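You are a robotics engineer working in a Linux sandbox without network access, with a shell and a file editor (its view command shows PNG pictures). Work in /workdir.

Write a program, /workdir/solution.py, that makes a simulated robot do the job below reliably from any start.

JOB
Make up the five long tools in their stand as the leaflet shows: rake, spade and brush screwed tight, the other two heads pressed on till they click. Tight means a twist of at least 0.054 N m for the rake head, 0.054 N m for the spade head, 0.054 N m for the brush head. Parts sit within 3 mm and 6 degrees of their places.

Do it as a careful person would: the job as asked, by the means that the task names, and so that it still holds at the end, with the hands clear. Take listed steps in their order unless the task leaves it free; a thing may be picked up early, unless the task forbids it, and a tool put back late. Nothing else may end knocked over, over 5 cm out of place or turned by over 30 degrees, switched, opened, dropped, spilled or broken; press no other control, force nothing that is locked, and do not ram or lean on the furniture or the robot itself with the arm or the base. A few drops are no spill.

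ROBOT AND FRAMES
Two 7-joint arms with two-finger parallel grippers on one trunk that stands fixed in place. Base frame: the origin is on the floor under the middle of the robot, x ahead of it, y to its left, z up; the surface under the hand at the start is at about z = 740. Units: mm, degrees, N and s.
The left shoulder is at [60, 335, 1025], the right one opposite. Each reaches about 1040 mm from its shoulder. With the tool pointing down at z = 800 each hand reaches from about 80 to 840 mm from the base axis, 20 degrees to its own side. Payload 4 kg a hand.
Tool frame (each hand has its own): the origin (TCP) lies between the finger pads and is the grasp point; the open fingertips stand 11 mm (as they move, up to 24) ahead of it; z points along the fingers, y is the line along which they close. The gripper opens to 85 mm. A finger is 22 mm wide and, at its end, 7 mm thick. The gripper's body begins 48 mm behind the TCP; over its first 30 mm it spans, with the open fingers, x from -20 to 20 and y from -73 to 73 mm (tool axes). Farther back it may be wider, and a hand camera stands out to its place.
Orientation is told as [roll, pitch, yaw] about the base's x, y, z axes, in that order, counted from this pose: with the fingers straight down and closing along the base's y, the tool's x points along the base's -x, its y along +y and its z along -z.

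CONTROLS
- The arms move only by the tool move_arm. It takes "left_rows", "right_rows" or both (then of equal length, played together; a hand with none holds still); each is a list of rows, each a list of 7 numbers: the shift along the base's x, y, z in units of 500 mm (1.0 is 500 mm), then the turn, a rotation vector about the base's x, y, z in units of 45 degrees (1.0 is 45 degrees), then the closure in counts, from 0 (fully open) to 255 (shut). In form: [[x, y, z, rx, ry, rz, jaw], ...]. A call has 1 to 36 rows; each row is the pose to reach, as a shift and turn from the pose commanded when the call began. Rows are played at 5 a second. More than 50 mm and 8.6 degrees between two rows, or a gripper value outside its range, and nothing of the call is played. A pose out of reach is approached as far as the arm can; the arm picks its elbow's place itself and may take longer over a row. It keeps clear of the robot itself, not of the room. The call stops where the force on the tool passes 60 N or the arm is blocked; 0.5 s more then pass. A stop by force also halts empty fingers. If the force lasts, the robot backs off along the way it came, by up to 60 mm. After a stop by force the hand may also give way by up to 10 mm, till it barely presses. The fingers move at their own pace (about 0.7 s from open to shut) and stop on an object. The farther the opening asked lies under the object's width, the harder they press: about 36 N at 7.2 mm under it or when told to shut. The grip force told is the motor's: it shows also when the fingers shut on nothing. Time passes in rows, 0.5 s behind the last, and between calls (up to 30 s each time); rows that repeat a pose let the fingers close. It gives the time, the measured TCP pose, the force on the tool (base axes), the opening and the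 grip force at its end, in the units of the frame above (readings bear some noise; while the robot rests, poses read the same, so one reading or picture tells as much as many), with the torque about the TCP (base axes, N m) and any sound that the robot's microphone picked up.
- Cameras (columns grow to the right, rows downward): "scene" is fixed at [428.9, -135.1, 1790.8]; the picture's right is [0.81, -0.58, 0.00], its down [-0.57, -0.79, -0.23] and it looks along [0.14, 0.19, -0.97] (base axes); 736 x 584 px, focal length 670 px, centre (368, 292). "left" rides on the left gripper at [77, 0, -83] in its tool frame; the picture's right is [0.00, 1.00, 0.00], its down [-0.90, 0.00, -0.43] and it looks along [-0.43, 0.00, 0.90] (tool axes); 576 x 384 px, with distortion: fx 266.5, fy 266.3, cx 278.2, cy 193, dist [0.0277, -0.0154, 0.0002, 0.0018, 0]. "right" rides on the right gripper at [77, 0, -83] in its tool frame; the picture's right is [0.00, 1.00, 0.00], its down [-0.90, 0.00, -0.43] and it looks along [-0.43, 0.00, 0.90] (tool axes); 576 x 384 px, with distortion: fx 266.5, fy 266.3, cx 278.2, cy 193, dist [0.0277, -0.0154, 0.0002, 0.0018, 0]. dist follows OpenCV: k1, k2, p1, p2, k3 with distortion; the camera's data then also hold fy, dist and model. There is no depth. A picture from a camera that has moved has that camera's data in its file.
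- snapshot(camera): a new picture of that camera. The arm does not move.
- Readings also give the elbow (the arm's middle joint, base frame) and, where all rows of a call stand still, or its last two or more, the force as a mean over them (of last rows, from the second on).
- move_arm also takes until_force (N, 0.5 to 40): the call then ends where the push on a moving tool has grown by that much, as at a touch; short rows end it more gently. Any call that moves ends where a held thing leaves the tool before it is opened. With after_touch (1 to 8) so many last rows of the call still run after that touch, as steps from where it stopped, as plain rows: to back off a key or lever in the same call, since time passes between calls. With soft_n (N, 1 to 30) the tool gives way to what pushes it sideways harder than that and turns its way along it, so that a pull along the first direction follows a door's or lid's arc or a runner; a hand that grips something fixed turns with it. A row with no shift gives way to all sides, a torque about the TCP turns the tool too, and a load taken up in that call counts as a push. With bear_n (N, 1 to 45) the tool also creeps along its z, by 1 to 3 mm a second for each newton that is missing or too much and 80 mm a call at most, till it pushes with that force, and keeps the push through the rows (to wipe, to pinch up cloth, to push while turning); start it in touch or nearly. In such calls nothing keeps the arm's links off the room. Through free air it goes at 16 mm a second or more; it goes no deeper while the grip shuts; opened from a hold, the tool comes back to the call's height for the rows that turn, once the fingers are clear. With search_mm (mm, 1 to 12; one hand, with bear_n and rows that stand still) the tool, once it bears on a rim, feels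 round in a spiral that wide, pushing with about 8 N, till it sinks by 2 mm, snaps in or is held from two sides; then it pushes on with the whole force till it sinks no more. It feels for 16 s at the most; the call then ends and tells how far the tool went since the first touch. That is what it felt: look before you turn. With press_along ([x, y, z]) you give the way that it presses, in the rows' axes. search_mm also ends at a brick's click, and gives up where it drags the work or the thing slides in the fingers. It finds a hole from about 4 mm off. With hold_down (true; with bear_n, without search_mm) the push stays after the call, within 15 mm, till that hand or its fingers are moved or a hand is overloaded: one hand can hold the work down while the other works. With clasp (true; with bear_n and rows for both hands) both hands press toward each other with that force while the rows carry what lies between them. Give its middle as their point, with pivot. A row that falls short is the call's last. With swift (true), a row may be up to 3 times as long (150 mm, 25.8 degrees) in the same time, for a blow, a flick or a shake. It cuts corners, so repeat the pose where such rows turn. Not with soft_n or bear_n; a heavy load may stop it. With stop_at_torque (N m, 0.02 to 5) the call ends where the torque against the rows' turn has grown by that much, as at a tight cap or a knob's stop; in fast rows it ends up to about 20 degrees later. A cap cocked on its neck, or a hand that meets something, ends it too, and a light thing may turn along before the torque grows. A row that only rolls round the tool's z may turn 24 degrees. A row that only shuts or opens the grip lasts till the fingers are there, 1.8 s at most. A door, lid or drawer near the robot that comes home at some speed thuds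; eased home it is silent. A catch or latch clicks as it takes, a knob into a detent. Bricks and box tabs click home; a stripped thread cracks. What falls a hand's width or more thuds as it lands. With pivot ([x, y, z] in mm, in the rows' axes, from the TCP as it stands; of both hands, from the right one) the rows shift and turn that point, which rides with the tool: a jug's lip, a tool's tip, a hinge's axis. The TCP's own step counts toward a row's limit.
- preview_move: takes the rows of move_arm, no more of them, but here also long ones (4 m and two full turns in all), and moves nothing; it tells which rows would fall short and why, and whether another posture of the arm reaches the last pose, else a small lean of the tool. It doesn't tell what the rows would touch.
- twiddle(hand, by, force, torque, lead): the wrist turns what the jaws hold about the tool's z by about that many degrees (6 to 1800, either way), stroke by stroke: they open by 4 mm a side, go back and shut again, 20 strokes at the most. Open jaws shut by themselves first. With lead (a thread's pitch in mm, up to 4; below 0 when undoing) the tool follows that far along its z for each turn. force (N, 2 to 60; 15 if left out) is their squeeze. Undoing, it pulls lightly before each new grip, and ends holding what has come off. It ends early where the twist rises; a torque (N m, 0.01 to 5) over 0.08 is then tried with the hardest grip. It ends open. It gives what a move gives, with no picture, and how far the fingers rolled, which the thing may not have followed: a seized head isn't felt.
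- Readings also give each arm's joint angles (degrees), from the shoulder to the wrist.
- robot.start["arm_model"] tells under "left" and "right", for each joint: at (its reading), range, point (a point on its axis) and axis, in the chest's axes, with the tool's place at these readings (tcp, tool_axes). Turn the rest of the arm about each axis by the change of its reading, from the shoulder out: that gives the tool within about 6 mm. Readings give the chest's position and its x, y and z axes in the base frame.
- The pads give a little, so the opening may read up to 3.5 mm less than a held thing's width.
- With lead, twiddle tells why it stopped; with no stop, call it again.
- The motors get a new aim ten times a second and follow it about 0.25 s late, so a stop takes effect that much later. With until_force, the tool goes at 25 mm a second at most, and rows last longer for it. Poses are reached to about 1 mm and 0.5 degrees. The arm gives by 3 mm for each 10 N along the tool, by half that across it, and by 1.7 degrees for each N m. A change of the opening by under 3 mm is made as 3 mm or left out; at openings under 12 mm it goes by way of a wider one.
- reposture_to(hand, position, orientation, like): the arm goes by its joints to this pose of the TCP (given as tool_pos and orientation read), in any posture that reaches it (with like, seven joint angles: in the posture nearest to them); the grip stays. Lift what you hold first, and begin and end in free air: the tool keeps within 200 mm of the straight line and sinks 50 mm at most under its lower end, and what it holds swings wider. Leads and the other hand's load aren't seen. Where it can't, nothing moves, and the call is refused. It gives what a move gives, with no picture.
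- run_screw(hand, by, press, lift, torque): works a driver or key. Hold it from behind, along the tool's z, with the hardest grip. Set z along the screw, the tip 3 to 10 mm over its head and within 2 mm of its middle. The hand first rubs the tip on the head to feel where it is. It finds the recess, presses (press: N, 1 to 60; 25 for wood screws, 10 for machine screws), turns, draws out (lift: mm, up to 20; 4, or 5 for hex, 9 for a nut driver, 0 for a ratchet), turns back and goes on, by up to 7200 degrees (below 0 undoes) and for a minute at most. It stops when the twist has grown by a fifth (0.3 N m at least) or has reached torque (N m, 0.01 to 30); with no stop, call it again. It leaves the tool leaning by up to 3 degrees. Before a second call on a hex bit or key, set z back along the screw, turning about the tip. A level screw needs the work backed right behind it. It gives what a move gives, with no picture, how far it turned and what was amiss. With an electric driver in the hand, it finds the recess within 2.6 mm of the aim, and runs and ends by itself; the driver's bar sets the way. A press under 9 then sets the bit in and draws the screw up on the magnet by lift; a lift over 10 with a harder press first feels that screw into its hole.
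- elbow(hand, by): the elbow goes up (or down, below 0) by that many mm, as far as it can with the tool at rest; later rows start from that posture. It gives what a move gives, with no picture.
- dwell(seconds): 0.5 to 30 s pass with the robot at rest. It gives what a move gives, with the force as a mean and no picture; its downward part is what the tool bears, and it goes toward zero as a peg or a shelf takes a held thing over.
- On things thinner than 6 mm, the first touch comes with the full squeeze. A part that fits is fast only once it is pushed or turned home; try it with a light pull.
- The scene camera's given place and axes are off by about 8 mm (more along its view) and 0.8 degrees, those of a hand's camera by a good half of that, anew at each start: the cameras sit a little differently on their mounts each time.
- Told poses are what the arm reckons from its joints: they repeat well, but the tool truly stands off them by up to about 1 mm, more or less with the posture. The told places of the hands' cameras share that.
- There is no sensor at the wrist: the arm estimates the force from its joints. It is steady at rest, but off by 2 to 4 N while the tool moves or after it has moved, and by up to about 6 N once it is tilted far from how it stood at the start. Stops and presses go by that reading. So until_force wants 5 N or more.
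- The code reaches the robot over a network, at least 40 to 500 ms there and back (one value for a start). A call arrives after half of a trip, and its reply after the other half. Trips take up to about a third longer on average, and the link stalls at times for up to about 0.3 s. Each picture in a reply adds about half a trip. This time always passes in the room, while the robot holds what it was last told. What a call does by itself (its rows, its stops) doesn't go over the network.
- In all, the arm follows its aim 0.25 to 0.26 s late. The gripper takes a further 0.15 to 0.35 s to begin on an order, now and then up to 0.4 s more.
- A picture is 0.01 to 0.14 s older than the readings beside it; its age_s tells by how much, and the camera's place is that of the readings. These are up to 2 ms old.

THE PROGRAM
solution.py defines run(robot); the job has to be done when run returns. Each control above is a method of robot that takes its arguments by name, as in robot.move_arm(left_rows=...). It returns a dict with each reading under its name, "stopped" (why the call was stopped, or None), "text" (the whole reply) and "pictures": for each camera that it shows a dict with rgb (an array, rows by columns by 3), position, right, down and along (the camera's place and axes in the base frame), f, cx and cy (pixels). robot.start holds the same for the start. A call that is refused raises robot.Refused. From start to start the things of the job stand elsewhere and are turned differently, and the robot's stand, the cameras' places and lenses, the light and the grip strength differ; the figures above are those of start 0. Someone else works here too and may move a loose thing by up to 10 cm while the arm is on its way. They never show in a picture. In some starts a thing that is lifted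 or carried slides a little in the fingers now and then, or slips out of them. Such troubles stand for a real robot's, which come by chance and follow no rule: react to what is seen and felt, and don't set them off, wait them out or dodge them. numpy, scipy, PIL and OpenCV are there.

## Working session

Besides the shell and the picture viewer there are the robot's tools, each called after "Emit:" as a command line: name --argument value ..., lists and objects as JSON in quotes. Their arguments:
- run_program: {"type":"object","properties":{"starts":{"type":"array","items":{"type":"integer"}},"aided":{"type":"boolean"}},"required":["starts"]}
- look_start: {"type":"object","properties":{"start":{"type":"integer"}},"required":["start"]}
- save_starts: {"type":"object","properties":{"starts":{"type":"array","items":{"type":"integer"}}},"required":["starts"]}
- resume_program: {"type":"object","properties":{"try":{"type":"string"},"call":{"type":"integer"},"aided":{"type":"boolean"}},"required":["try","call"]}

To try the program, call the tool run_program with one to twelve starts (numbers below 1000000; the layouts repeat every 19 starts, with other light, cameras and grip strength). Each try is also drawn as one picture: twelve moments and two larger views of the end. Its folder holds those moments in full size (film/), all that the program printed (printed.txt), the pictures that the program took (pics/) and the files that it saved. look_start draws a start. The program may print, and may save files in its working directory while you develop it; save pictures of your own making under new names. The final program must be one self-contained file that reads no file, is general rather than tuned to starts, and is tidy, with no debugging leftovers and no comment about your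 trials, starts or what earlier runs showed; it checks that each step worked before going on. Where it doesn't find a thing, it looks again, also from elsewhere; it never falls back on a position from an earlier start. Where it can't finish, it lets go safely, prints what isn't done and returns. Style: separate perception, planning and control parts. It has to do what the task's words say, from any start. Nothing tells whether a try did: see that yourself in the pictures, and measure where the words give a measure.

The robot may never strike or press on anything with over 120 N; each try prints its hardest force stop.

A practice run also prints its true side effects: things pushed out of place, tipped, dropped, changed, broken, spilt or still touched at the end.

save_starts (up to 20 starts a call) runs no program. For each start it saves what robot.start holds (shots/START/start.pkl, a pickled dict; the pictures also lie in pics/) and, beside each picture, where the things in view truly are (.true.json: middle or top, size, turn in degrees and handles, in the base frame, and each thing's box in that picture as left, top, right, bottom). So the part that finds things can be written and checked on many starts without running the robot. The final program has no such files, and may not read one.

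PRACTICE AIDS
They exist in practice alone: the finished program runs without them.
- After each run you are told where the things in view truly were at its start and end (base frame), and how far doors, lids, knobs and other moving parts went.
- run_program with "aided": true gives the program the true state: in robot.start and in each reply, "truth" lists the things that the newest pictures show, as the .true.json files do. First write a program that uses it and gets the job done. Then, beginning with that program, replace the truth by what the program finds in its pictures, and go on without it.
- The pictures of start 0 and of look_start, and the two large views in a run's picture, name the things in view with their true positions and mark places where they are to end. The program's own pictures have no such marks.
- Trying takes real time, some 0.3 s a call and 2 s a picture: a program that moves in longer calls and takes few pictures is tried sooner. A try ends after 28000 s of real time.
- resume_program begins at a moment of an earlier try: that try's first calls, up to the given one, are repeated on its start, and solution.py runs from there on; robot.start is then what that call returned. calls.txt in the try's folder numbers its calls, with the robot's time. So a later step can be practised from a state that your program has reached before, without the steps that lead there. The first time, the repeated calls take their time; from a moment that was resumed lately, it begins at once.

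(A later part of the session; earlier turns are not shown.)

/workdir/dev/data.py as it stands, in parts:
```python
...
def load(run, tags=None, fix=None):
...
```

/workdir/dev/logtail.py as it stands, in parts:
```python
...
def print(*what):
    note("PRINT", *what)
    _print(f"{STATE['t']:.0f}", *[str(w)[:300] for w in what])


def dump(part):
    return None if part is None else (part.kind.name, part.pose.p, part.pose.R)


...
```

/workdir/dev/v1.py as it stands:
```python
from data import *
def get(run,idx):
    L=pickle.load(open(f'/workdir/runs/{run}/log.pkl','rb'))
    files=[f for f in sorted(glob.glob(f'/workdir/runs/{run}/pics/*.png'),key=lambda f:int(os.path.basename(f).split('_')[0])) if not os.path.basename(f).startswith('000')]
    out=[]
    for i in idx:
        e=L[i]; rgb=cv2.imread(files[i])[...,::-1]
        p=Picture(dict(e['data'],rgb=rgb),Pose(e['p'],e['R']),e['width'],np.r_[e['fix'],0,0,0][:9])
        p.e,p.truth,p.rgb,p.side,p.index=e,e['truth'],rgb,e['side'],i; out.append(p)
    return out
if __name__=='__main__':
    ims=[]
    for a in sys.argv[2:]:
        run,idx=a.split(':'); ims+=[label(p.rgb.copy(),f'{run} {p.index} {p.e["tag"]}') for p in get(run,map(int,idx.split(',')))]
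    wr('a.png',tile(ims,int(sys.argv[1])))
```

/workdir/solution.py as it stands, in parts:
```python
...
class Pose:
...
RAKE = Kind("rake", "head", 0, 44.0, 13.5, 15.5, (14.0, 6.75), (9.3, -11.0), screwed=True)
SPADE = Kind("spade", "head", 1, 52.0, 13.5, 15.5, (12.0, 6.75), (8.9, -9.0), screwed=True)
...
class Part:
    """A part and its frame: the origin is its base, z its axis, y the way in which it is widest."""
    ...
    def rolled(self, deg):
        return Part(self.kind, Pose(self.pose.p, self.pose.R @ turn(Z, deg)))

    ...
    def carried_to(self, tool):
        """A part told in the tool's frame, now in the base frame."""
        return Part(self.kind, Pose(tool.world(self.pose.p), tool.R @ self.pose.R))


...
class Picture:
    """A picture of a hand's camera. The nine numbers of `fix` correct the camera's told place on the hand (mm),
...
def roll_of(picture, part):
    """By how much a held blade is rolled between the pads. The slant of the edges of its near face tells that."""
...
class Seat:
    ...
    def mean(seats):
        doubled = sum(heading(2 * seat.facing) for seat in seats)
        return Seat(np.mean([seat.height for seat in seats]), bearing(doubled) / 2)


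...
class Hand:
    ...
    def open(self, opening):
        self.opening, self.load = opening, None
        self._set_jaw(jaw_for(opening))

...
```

```bash
cd /workdir; sed -n 1945,2030p solution.py; grep -nE "^(THREAD|TIGHT|SURE|SQUARE|SCREW_OPENING|SPOTS)" solution.py; sed -n 1690,1815p solution.py
```

```text
            raise Mishap(f"the {name} is not where it was")
        self.world.loose = self.world.without(part).loose + [seen]
        grasp = grasp_of(seen, grasp.style)
        if abs(seen.axis @ part.axis) < 0.9 or self.planner(hand).pick(seen, grasp, 1.0) is None:
            return False
        hand.go(grasp.hover)
        if self.reach_for(hand, grasp):
            hand.shut()
            if hand.holds(grasp.width):
                hand.load = grasp.held
                hand.go(grasp.lifted, step=12.0)
                if hand.holds(grasp.width):
                    self.world = self.world.without(seen)
                    return True
        self.world.missed.append((part.kind, grasp.style.side, grasp.style.lean))
        self.set_down(hand, grasp)
        raise Mishap(f"the fingers did not get the {name} as they should")

    @staticmethod
    def reach_for(hand, grasp):
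        """Brings the open fingers gently round a part; tells whether they got there."""
        near = grasp.pose.shifted(-30.0 * grasp.pose.R[:, 2])
        for _ in range(2):
            hand.go(near, step=15.0)
            hand.trim(near)
            hand.line(hand.aim.shifted(grasp.pose.p - near.p), step=5.0, until_force=9.0)
            if np.linalg.norm(hand.pose.p - grasp.pose.p) < 3.0:
                return True
        hand.go(near, step=15.0)
        return False

    def check_hold(self, hand):
        """Sees how the held part sits in the fingers; gives the picture less what the part hides."""
        picture, kind = hand.picture(), hand.load.kind
        quality, held = refit_held(picture, hand.load)
        if not hand.holds(kind.width) or quality < FAIR:
            raise Mishap(f"the {kind.name} has slipped")
        hand.load, before = held, hand.load
        if held.axis @ before.axis < np.cos(np.radians(19.0)):
            raise Mishap(f"the {kind.name} has tipped in the fingers")
        return picture.behind(corners_of([held.carried_to(picture.tool)]))

    def set_down(self, hand, grasp):
        """Lowers what the hand holds to the table, lets go and backs off."""
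        if not hand.empty and hand.pose.p[2] > grasp.pose.p[2] + 2.0:
            hand.line(grasp.pose, step=4.0, until_force=8.0)
        hand.open(max(grasp.opening, hand.width + 8.0))
        hand.go(grasp.hover, step=15.0)

    def put_down(self, hand, suits):
        """Lays the held part on a free spot, if possible on one that suits."""
        spots = partial(self.planner(hand).put_down, hand.load, hand.width)
        for part, grasp, posture in islice(chain(spots(suits), spots(lambda part: True)), 5):
            with suppress(NoWay):
                self.travel(hand, [posture])
                if hand.empty:
                    raise Mishap(f"the {part.kind.name} has slipped out")
                self.set_down(hand, grasp)
                self.world.loose.append(part)
                return
        raise Mishap("the part could not be put down")


# ======================================================================================================
# Control: the job
# ======================================================================================================

THREAD, TIGHT = 4 * 360.0, 0.054     # how far a head turns before it seats, and the twist asked for (N m)
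SURE = 3                             # the torque reading is noisy: by so many, firm strokes must outnumber slack ones
SQUARE = 3.0                         # a wiper that faces no more than this off the row of tools is left as it is
# Where to feel for a hole: back and aside from where it was seen.
SPOTS = np.array([(0, 0), (-1, 0), (1, 0), (-0.5, 0.9), (-0.5, -0.9), (0.5, 0.9), (0.5, -0.9), (-2, 0), (2, 0)])


@dataclass(frozen=True)
class Feel:
    """How a sort of part is felt into its place."""
    depth: float        # how far below the rim the hand aims
    force: float
    needed: float       # how far below the rim the part has to come
    pitch: float        # of the spots
    lead: float = 0.0   # how far beyond the place the hand aims, as it draws back a little on its way down

    @staticmethod
    def of(kind):
        if kind.role != "head":
1245:SCREW_OPENING = 22.0
2012:THREAD, TIGHT = 4 * 360.0, 0.054     # how far a head turns before it seats, and the twist asked for (N m)
2013:SURE = 3                             # the torque reading is noisy: by so many, firm strokes must outnumber slack ones
2014:SQUARE = 3.0                         # a wiper that faces no more than this off the row of tools is left as it is
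2016:SPOTS = np.array([(0, 0), (-1, 0), (1, 0), (-0.5, 0.9), (-0.5, -0.9), (0.5, 0.9), (0.5, -0.9), (-2, 0), (2, 0)])
        shift, twist = self.aim.way_to(goal)
        count = int(np.clip(np.ceil(max(np.linalg.norm(shift) / step, np.linalg.norm(twist) / turn_step)), 1, 36))
        rows = [[*(shift * k / count / 500), *(twist * k / count / 45), self.jaw] for k in range(1, count + 1)]
        return bool(self._play(rows, goal, **options)["stopped"])

    def go(self, goal, **options):
        """Moves straight to a pose that has to be reached."""
        for _ in range(2):
            if self.line(goal, **options):
                break
            if self.aim is goal:
                return
        raise self._astray()

    def follow(self, *legs):
        """Goes through legs in one call. Each is an opening, which is set first, and the poses that come after."""
        rows, pose = [], self.aim
        for opening, poses in legs:
            self.opening, jaw, self.jaw = opening, self.jaw, jaw_for(opening)
            for pose in [pose] * (jaw != self.jaw) + poses + poses[-1:]:
                shift, twist = self.aim.way_to(pose)
                rows.append([*(shift / 500), *(twist / 45), self.jaw])
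        if self._play(rows, pose)["stopped"] or np.linalg.norm(self.pose.p - pose.p) > 5.0:
            raise self._astray()

    def trim(self, goal):
        """Takes out what is left of the way to a pose, by the readings."""
        for _ in range(3):
            shift, twist = self.pose.way_to(goal)
            if np.linalg.norm(shift) < 0.7 and np.linalg.norm(twist) < 0.7:
                return
            self.go(Pose(self.aim.p + shift, goal.R @ self.pose.R.T @ self.aim.R))

    def sink(self, depth, force, step=3.0):
        """Goes down by that much at most, or till it meets that force, and stays there without pressing on."""
        goal = self.aim.shifted(-depth * Z)
        if not self.line(goal, step=step, until_force=force) and self.pose.p[2] > goal.p[2] + 2.0:
            self.aim = goal
            self.line(goal.shifted((self.pose.p[2] - goal.p[2]) * Z))

    def open(self, opening):
        self.opening, self.load = opening, None
        self._set_jaw(jaw_for(opening))

    def shut(self):
        self._set_jaw(jaw_for(0.0))
        self.opening = self.width

    def _set_jaw(self, jaw):
        if jaw != self.jaw:
            self.jaw = jaw
            self._play([[0.0] * 6 + [jaw]], self.aim)

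    @property
    def empty(self):
        return self.load is None or self.width < 2.0

    def holds(self, width):
        return 0.73 * width < self.width < width + 2.5

    def rest(self, seconds=0.5):
        self._read(self.robot.dwell(seconds=seconds))

    def twist_about(self, axis):
        """The torque that the hand reads about an upright axis through a point, in N m."""
        self.rest()
        return self.torque[2] + np.cross(self.pose.p - axis, self.force)[2] / 1000

    def swing(self, q):
        """Goes by the joints to a posture; tells whether the robot agreed to."""
        self.aim = Pose(*self.chain.forward(q)[:2])
        try:
            reply = self.robot.reposture_to(hand=self.side, position=(self.aim.p - self.fix[6:]).tolist(),
                                            orientation=to_rpy(self.aim.R).tolist(), like=q.tolist())
        except self.robot.Refused:
            self.aim = self.pose
            return False
        if self._read(reply)["stopped"] or np.linalg.norm(self.pose.p - self.aim.p) > 5.0:
            self.aim = self.pose
            raise self._astray()
        return True

    def picture(self):
        self.rest()
        data = self.robot.snapshot(camera=self.side)["pictures"][self.side]
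        return Picture(data, self.pose.shifted(-self.fix[6:]), self.width, self.fix)


# ======================================================================================================
# Control: both arms in the workplace
# ======================================================================================================

class Crew:
    """The two arms, of which one works at a time, and what they know of the workplace."""

    def __init__(self, robot):
        self.hands = self.left, self.right = Hand(robot, "left"), Hand(robot, "right")
        self.world, self.busy, self.rests = World(), None, {}
        self.variations = cycle((0.0, 14.0, -14.0))     # each survey looks at the stand from other sides
        self.world.wall = max(self.world.wall, self.left.pose.p[1] + 105.0)
        for hand in self.hands:
            poses = [Pose(np.array([440.0, hand.chain.shoulder[1] * share, 1170.0]), tool_axes(0.0))
                     for share in (0.95, 0.8)]
            self.rests[hand] = next(Planner(hand.chain, hand.q, self.world).look(poses))

    def other(self, hand):
        return self.left if hand is self.right else self.right

    def planner(self, hand, world=None):
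        other = self.other(hand)
        return Planner(hand.chain, hand.q, world or self.world, arm_blocks(other.chain, self.rests[other]))

    def best(self, plan_with):
        """The cheaper of the two hands' plans, with the hand in place of the cost, or None."""
        plans = [(plan_with(self.planner(hand)), hand) for hand in self.hands]
        plans = [(plan[0] + 15.0 * (hand is not self.busy), hand, *plan[1:]) for plan, hand in plans if plan]
        return min(plans, key=lambda plan: plan[0])[1:] if plans else None

    def travel(self, hand, postures):
        """Goes through free air to the first of the postures to which there is a way."""
        other = self.other(hand)
        if self.busy is other:
            self.park(other)
        self.busy = hand
        reach = Reach(hand.chain, obstacles(self.world) + arm_blocks(other.chain, other.q), hand.opening, hand.load)
        goals, rest = list(islice(postures, 8)), self.rests[hand]
```

```bash
cd /workdir; grep -n "BACKLASH" solution.py; ls -la /tmp/rolls*.pkl; ls -t dev | head -20; python - <<'E'
import pickle,sys,numpy as np
sys.path.insert(0,'/workdir')
d=pickle.load(open('/tmp/rolls3.pkl','rb'))
for kind in ('rake','spade'):
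    print(kind)
    for k,run,pics in d:
        if kind in str(k): print(' ',run,[round(float(p[-1]),1) for p in pics])
E
```

```text
1246:BACKLASH = 1.3          # the angle by which tightening a head turns its handle in the hole
1419:        seated = Part(seated.kind, seated.pose.turned(turn(Z, swing + BACKLASH * seated.kind.screwed)))
-rw-r--r-- 1 agent agent 261128091 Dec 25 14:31 /tmp/rolls3.pkl
t103.py
a.png
t102.py
rolls2.pkl
t101.py
rolls.pkl
t100.py
sol.py
facetail.py
t99.py
final_candidate2.py
t95.py
t98.py
t97.py
t96.py
t94.py
final_candidate1.py
t89.py
m2.txt
m1.txt
rake
  041_start10 [-0.2, -0.2, -0.2]
  041_start11 [2.3, 2.3, 2.3]
  041_start12 [-4.6, -4.6, -4.6]
  041_start13 [-2.3, -2.3, -2.3]
  041_start15 [4.9, 4.9, 4.9]
  041_start8 [-3.3, -3.3, -3.3]
  043_start191 [7.9, 7.9, 7.9]
  043_start198 [-0.8, -0.8, -0.8]
  043_start200 [-1.6, -1.6, -1.6]
  043_start201 [-2.7, -2.7, -2.7]
  043_start202 [-2.3, -2.3, -2.3]
  043_start203 [-3.5, -3.5, -3.5]
  043_start204 [-2.8, -2.8, -2.8]
  043_start205 [-0.6, -0.6, -0.6]
  043_start206 [0.3, 0.3, 0.3]
  043_start207 [-4.2, -4.2, -4.2]
  043_start208 [-2.3, -2.3, -2.3]
  043_start210 [1.6, 1.6, 1.6]
  044_start209 [4.7, 4.7, 4.7]
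  044_start213 [4.1, 4.1, 4.1]
  044_start214 [-2.9, -2.9, -2.9]
  044_start216 [0.5, 0.5, 0.5]
  044_start217 [2.6, 2.6, 2.6]
  044_start218 [3.8, 3.8, 3.8]
  044_start219 [-3.0, -3.0, -3.0]
  044_start220 [-2.8, -2.8, -2.8]
  044_start221 [3.2, 3.2, 3.2]
  044_start222 [-10.9, -10.9, -10.9]
  044_start223 [2.3, 2.3, 2.3]
  047_start300 [-4.0, -4.0, -4.0]
  047_start301 [-1.5, -1.5, -1.5]
  047_start302 [-2.7, -2.7, -2.7]
  047_start303 [-3.0, -3.0, -3.0]
  047_start304 [0.5, 0.5, 0.5]
  047_start305 [0.7, 0.7, 0.7]
  047_start306 [-7.5, -7.5, -7.5]
  047_start307 [1.1, 1.1, 1.1]
  047_start308 [-1.5, -1.5, -1.5]
  047_start309 [-1.7, -1.7, -1.7]
  047_start311 [6.0, 6.0, 6.0]
  048_start312 [-1.7, -1.7, -1.7]
  048_start313 [3.0, 3.0, 3.0]
  048_start314 [-2.8, -2.8, -2.8]
  048_start315 [-1.2, -1.2, -1.2]
  048_start316 [4.0, 4.0, 4.0]
  048_start317 [0.6, 0.6, 0.6]
  048_start318 [-1.3, -1.3, -1.3]
  048_start319 [1.5, 1.5, 1.5]
  048_start320 [5.4, 5.4, 5.4]
  048_start321 [-0.5, -0.5, -0.5]
  048_start322 [-3.9, -3.9, -3.9]
  048_start323 [-2.3, -2.3, -2.3]
  050_start402 [-2.3, -2.3, -2.3]
  050_start411 [-2.9, -2.9, -2.9]
  052_start400 [2.2, 2.2, 2.2]
  052_start401 [2.3, 2.3, 2.3]
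  052_start402 [-0.4, -0.4, -0.4]
  052_start403 [4.1, 4.1, 4.1]
  052_start405 [0.3, 0.3, 0.3]
  052_start406 [-0.6, -0.6, -0.6]
  052_start407 [3.1, 3.1, 3.1]
  052_start408 [-3.5, -3.5, -3.5]
  052_start410 [-3.1, -3.1, -3.1]
  052_start413 [-2.8, -2.8, -2.8]
  052_start415 [2.2, 2.2, 2.2]
spade
  041_start10 [-11.1, -11.1, -11.1]
  041_start11 [7.8, 7.8, 7.8]
  041_start12 [11.4, 11.4, 11.4]
  041_start13 [9.8, 9.8, 9.8]
  041_start15 [-7.8, -7.8, -7.8]
  041_start8 [1.5, 1.5, 1.5]
  043_start191 [0.8, 0.8, 0.8]
  043_start198 [0.2, 0.2, 0.2]
  043_start200 [-7.5, -7.5, -7.5]
  043_start201 [-0.1, -0.1, -0.1]
  043_start202 [12.0, 12.0, 12.0]
  043_start203 [12.9, 12.9, 12.9]
  043_start204 [-7.8, -7.8, -7.8]
  043_start205 [-1.7, -1.7, -1.7]
  043_start206 [2.2, 2.2, 2.2]
  043_start207 [-5.5, -5.5, -5.5]
  043_start208 [9.5, 9.5, 9.5]
  043_start210 [-0.1, -0.1, -0.1]
  044_start209 [9.8, 9.8, 9.8]
  044_start213 [-8.3, -8.3, -8.3]
  044_start214 [1.5, 1.5, 1.5]
  044_start215 [4.0, 4.0, 4.0]
  044_start216 [-9.1, -9.1, -9.1]
  044_start217 [-6.9, -6.9, -6.9]
  044_start218 [-6.3, -6.3, -6.3]
  044_start219 [-4.5, -4.5, -4.5]
  044_start220 [-10.3, -10.3, -10.3]
  044_start221 [9.1, 9.1, 9.1]
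  044_start222 [10.3, 10.3, 10.3]
  044_start223 [8.1, 8.1, 8.1]
  047_start300 [-12.2, -12.2, -12.2]
  047_start301 [0.6, 0.6, 0.6]
  047_start302 [7.9, 7.9, 7.9]
  047_start303 [9.1, 9.1, 9.1]
  047_start304 [-3.6, -3.6, -3.6]
  047_start305 [-0.3, -0.3, -0.3]
  047_start306 [9.7, 9.7, 9.7]
  047_start307 [-9.1, -9.1, -9.1]
  047_start308 [-9.9, -9.9, -9.9]
  047_start309 [-4.4, -4.4, -4.4]
  047_start310 [-0.1, -0.1, -0.1]
  047_start311 [-11.0, -11.0, -11.0]
  048_start312 [4.9, 4.9, 4.9]
  048_start313 [-10.7, -10.7, -10.7]
  048_start314 [-10.7, -10.7, -10.7]
  048_start315 [-5.8, -5.8, -5.8]
  048_start316 [8.7, 8.7, 8.7]
  048_start317 [10.6, 10.6, 10.6]
  048_start318 [-4.2, -4.2, -4.2]
  048_start319 [-8.8, -8.8, -8.8]
  048_start320 [-2.8, -2.8, -2.8]
  048_start321 [10.5, 10.5, 10.5]
  048_start322 [11.1, 11.1, 11.1]
  048_start323 [8.1, 8.1, 8.1]
  050_start402 [-3.6, -3.6, -3.6]
  050_start411 [9.6, 9.6, 9.6]
  052_start401 [-11.4, -11.4, -11.4]
  052_start402 [9.3, 9.3, 9.3]
  052_start403 [-9.5, -9.5, -9.5]
  052_start405 [-0.3, -0.3, -0.3]
  052_start406 [-10.1, -10.1, -10.1]
  052_start407 [-9.2, -9.2, -9.2]
  052_start408 [6.6, 6.6, 6.6]
  052_start410 [-5.3, -5.3, -5.3]
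  052_start412 [5.8, 5.8, 5.8]
  052_start413 [8.9, 8.9, 8.9]
```

```bash
cd /workdir/dev; cat t103.py; echo ------; cat t102.py; nproc; cd ..; grep -n "^def fit_part" -A62 solution.py; grep -n "^def bodies_of" -A32 solution.py
```

```text
from v1 import *
rows=pickle.load(open('rolls.pkl','rb')); out=[]
for run,k,side,idx,rolls,est,true,nxt,tip in rows:
    idx=idx[-3:]; P=get(run,idx)
    if P[0].e['call']<P[2].e['call']-25: continue
    last=undump(P[2].e['load']); right=last.rolled(true-est)
    item=[]
    for p in P:
        q,h=refit_held(p,undump(p.e['load']))
        zero=h.rolled(np.degrees(np.arcsin(h.pose.R[1,0]*np.sign(h.pose.R[1,1]))))
        if abs(zero.pose.R[1,0])>abs(h.pose.R[1,0])+1e-6: zero=h.rolled(-np.degrees(np.arcsin(h.pose.R[1,0]*np.sign(h.pose.R[1,1]))))
        tr=zero.pose.way_to(right.pose)[1]@zero.axis
        e=p.e; item.append((dict(e['data'],rgb=p.rgb.copy()),e['p'],e['R'],e['width'],e['fix'],zero.pose.p,zero.pose.R,tr))
    out.append((k,run,item))
pickle.dump(out,open('/tmp/rolls3.pkl','wb'))
print([round(o[2][1][-1]) for o in out if o[0]=='spade']); print([round(o[2][1][-1]) for o in out if o[0]=='rake'])
------
from v1 import *
ims=[]
for run,idx in [('052_start402',[36,37,38]),('044_start222',[63,64,65]),('047_start306',[53,54,55]),('041_start12',[75,76,77])]:
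    for p in get(run,idx):
        ims.append(label(cv2.resize(p.rgb[110:260,200:360],None,fx=2.6,fy=2.6,interpolation=cv2.INTER_CUBIC),f'{run} {p.index}'))
wr('a.png',tile([ims[i] for i in (0,3,6,9,1,4,7,10,2,5,8,11)],4))
2
675:def fit_part(views, part, about, freedoms, spans, bodies=None, caution=0.0):
676-    """Moves a part till its outline suits the views, which are (picture, the mat's tone) pairs. Each of the
677-    freedoms is a shift and a turn about a point, worth about 1 mm. With caution, it moves no farther than the
678-    views give cause for. Gives (quality from 0 to 1, part)."""
679-    freedoms, bodies = np.array(freedoms, float), bodies or bodies_at(part)
680-    size = min(picture.pixel_size(part.middle) for picture, _ in views)
681-    spacing = max(2.0 * size, np.ptp(np.concatenate([corners for _, corners in bodies]), axis=0).max() / 50)
682-    outlines = [Outline.of(bodies, picture.eye.p, spacing) for picture, _ in views]
683-
684-    def moves(offsets):
685-        return motion(about, *np.hsplit(offsets @ freedoms, 2))
686-
687-    def quality(offsets):
688-        good, weight = map(np.hstack, zip(*(o.match(*view, moves(offsets)) for o, view in zip(outlines, views))))
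689-        return (good * weight).sum(axis=1) / np.maximum(weight.sum(axis=1), 0.5 * outlines[0].weights.sum())
690-
691-    best = search(lambda offsets: quality(offsets) - caution * np.linalg.norm(offsets, axis=1),
692-                  spans, [np.clip(2.0 * size, 1.0, 1.5)] * len(spans), 0.2)
693-    score, nudges = float(quality(best[None])[0]), np.eye(len(spans) + 1, len(spans), -1)
694-    for _ in range(6):
695-        gaps, weight = map(np.hstack, zip(*(o.gaps(view[0], moves(best + nudges)) for o, view in zip(outlines, views))))
696-        slopes, weight = gaps[1:] - gaps[0], weight / (1 + np.square(gaps[0] / 0.6)) / (weight.sum() + 1e-6)
697-        stiffness = (slopes * weight) @ slopes.T + (caution / 5 + 1e-3) * np.eye(len(spans))
698-        best = best - np.linalg.solve(stiffness, (slopes * weight) @ gaps[0] + caution / 5 * best).clip(-1.5, 1.5)
699-    shift, twist = np.split(best @ freedoms, 2)
700-    pose = part.pose.turned(Rotation.from_rotvec(twist, degrees=True).as_matrix(), about).shifted(shift)
701-    return score, Part(part.kind, pose)
702-
703-
704-def slide(direction):
705-    return [*direction, 0.0, 0.0, 0.0]
706-
707-
708-def swivel(axis, radius):
709-    return [0.0, 0.0, 0.0, *np.degrees(axis / radius)]
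710-
711-
712-def table_views(pictures, world, raised=False):
713-    """The pictures less what the tools, the leaflet and, unless a raised part is sought, the stand hide; each with
714-    the mat's tone."""
715-    hiding = tool_corners(world) + [leaflet_points(world)] + ([] if raised else [stand_corners(world.stand)])
716-    return [(picture.behind(hiding, 3.0), picture.grey(world.stand)) for picture in pictures]
717-
718-
719-def best_views(views, part):
720-    def merit(view):
721-        seen = view[0].sample(np.concatenate(corners_of([part]))[None])[1].mean()
722-        return seen ** 3 / np.linalg.norm(view[0].eye.p - part.middle) ** 2
723-
724-    views = sorted(views, key=merit, reverse=True)[:3]
725-    return [view for view in views if merit(view) >= (0.1 if part.raised else 0.35) * merit(views[0])]
726-
727-
728-def fit_loose(views, part, span):
729-    """Fits a loose part, which keeps its height and slope."""
730-    views, along = best_views(views, part), heading(bearing(part.axis))
731-    if part.kind is FERRULE and part.steep:
732-        return fit_part(views, part, part.middle, [slide(X), slide(Y)], [span, span])
733-    freedoms = [slide(along), slide(np.cross(Z, along)), swivel(Z, part.kind.length / 2)]
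734-    quality, part = fit_part(views, part, part.middle, freedoms, [span + part.kind.length / 40, span, 3.0])
735-    return quality * trust(part), part
736-
737-
354:def bodies_of(kind):
355-    """A part as convex bodies: (material, corners in the part's frame)."""
356-    if kind.role == "handle":
357-        return [(COLOURS[kind.slot], box(8.0, 8.0, 0.0, GRIP_LENGTH)),
358-                ("wood", turned_body((GRIP_LENGTH, SHAFT_RADIUS), (SHAFT_END - 3.0, SHAFT_RADIUS), (SHAFT_END, 3.3))),
359-                ("brass", turned_body((SHAFT_END, STUD_RADIUS), (kind.length - 1.5, STUD_RADIUS), (kind.length, 1.2)))]
360-    if kind is FERRULE:
361-        return [("copper", turned_body((0.0, 8.0), (15.0, 8.0))),
362-                ("bore", turned_body((15.0, 5.3))), ("bore", turned_body((0.0, 5.3)))]
363-    blade = np.array([[x, side * y, s] for s, y in ((17, 6.5), (22.5, 11.5), (38.5, 11.2), (52, 0))
364-                      for side in (-1, 1) for x in (-0.9, 0.9)])
365-    sponge = np.concatenate([box(8.0, 10.5, 20.5, 42.5), box(4.5, 14.0, 20.5, 42.5), box(4.5, 10.5, 17.0, 46.0),
366-                             box(6.6, 12.6, 18.4, 44.6), box(7.0, 13.0, 20.5, 42.5), box(7.0, 10.5, 18.0, 45.0)])
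367-    bulk = {RAKE: [("steel", box(1.5, 14.0, 17.0, 27.0))]
368-            + [("tine", box(1.2, 1.2, 27.0, 44.0) + y * Y) for y in np.linspace(-12.8, 12.8, 5)],
369-            SPADE: [("steel", blade)],
370-            BRUSH: [("bristle", turned_body((17.0, 5.5), (40.0, 7.5)))],
371-            TAMPER: [("cork", turned_body((17.0, 10.6), (41.0, 13.5), (42.0, 12.5)))],
372-            WIPER: [("sponge", sponge)]}[kind]
373-    return [("brass", turned_body((0.0, SOCKET_RADIUS), (SOCKET_LENGTH, SOCKET_RADIUS), (17.0, 5.5)))] + bulk
374-
375-
376-def bodies_at(part):
377-    return [(material, part.pose.world(corners)) for material, corners in bodies_of(part.kind)]
378-
379-
380-def corners_of(parts):
381-    return [corners for part in parts for _, corners in bodies_at(part)]
382-
383-
384-def tool_corners(world):
385-    """What stands up out of the stand."""
386-    return [np.maximum(corners, [-np.inf, -np.inf, world.stand.top[2]]) for corners in corners_of(world.in_stand())]
```

```bash
cd /workdir/dev; cat > t104.py <<'E'
import pickle,sys,time,numpy as np
sys.path.insert(0,'/workdir')
from solution import *
d=pickle.load(open('/tmp/rolls3.pkl','rb'))
K={'rake':RAKE,'spade':SPADE}
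res={}
t=time.time()
for k,run,pics in d:
    row=[]
    for data,p,R,width,fix,zp,zR,tr in pics:
        pic=Picture(data,Pose(np.array(p),np.array(R)),width,np.array(fix))
        part=Part(K[k],Pose(zp,zR)).carried_to(pic.tool)
        a=roll_of(pic,part)
        b=a+roll_of(pic,part.rolled(a))
        c=b+roll_of(pic,part.rolled(b))
        row.append((a,b,c))
    res.setdefault(k,[]).append((run,tr,np.array(row)))
print(time.time()-t)
pickle.dump(res,open('t104.pkl','wb'))
for k,rows in res.items():
    tr=np.array([r[1] for r in rows]); E=np.array([r[2] for r in rows])
    print(k,len(tr))
    for it in range(3):
        print(' iter',it,'sd per pic',np.round((E[:,:,it]-tr[:,None]).std(0),2),'mean',np.round((E[:,:,it]-tr[:,None]).mean(0),2),
          'avg01',np.round((E[:,:2,it].mean(1)-tr).std(),2),'avg',np.round((E[:,:,it].mean(1)-tr).std(),2),'med',np.round((np.median(E[:,:,it],1)-tr).std(),2),
          'gain',np.round([np.polyfit(E[:,j,it],tr,1)[0] for j in range(3)],2))
E
python t104.py
```

```text
42.121137380599976
rake 65
 iter 0 sd per pic [2.24 1.86 1.17] mean [-0.37 -0.32  0.62] avg01 1.85 avg 1.3 med 1.49 gain [0.87 1.06 0.9 ]
 iter 1 sd per pic [2.62 1.95 1.58] mean [-0.42 -0.25  0.46] avg01 2.02 avg 1.46 med 1.57 gain [0.74 1.17 0.88]
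 iter 2 sd per pic [2.52 1.93 1.68] mean [-0.45 -0.26  0.44] avg01 1.98 avg 1.43 med 1.57 gain [0.77 1.16 0.84]
spade 66
 iter 0 sd per pic [2.43 2.36 2.09] mean [ 0.11 -0.02 -0.83] avg01 2.16 avg 1.8 med 1.91 gain [1.11 1.13 1.02]
 iter 1 sd per pic [2.54 2.28 2.07] mean [ 0.14 -0.23 -0.96] avg01 2.12 avg 1.78 med 1.74 gain [1.05 1.08 1.02]
 iter 2 sd per pic [2.54 2.27 2.07] mean [ 0.21 -0.1  -0.99] avg01 2.12 avg 1.76 med 1.74 gain [1.05 1.07 1.01]
```

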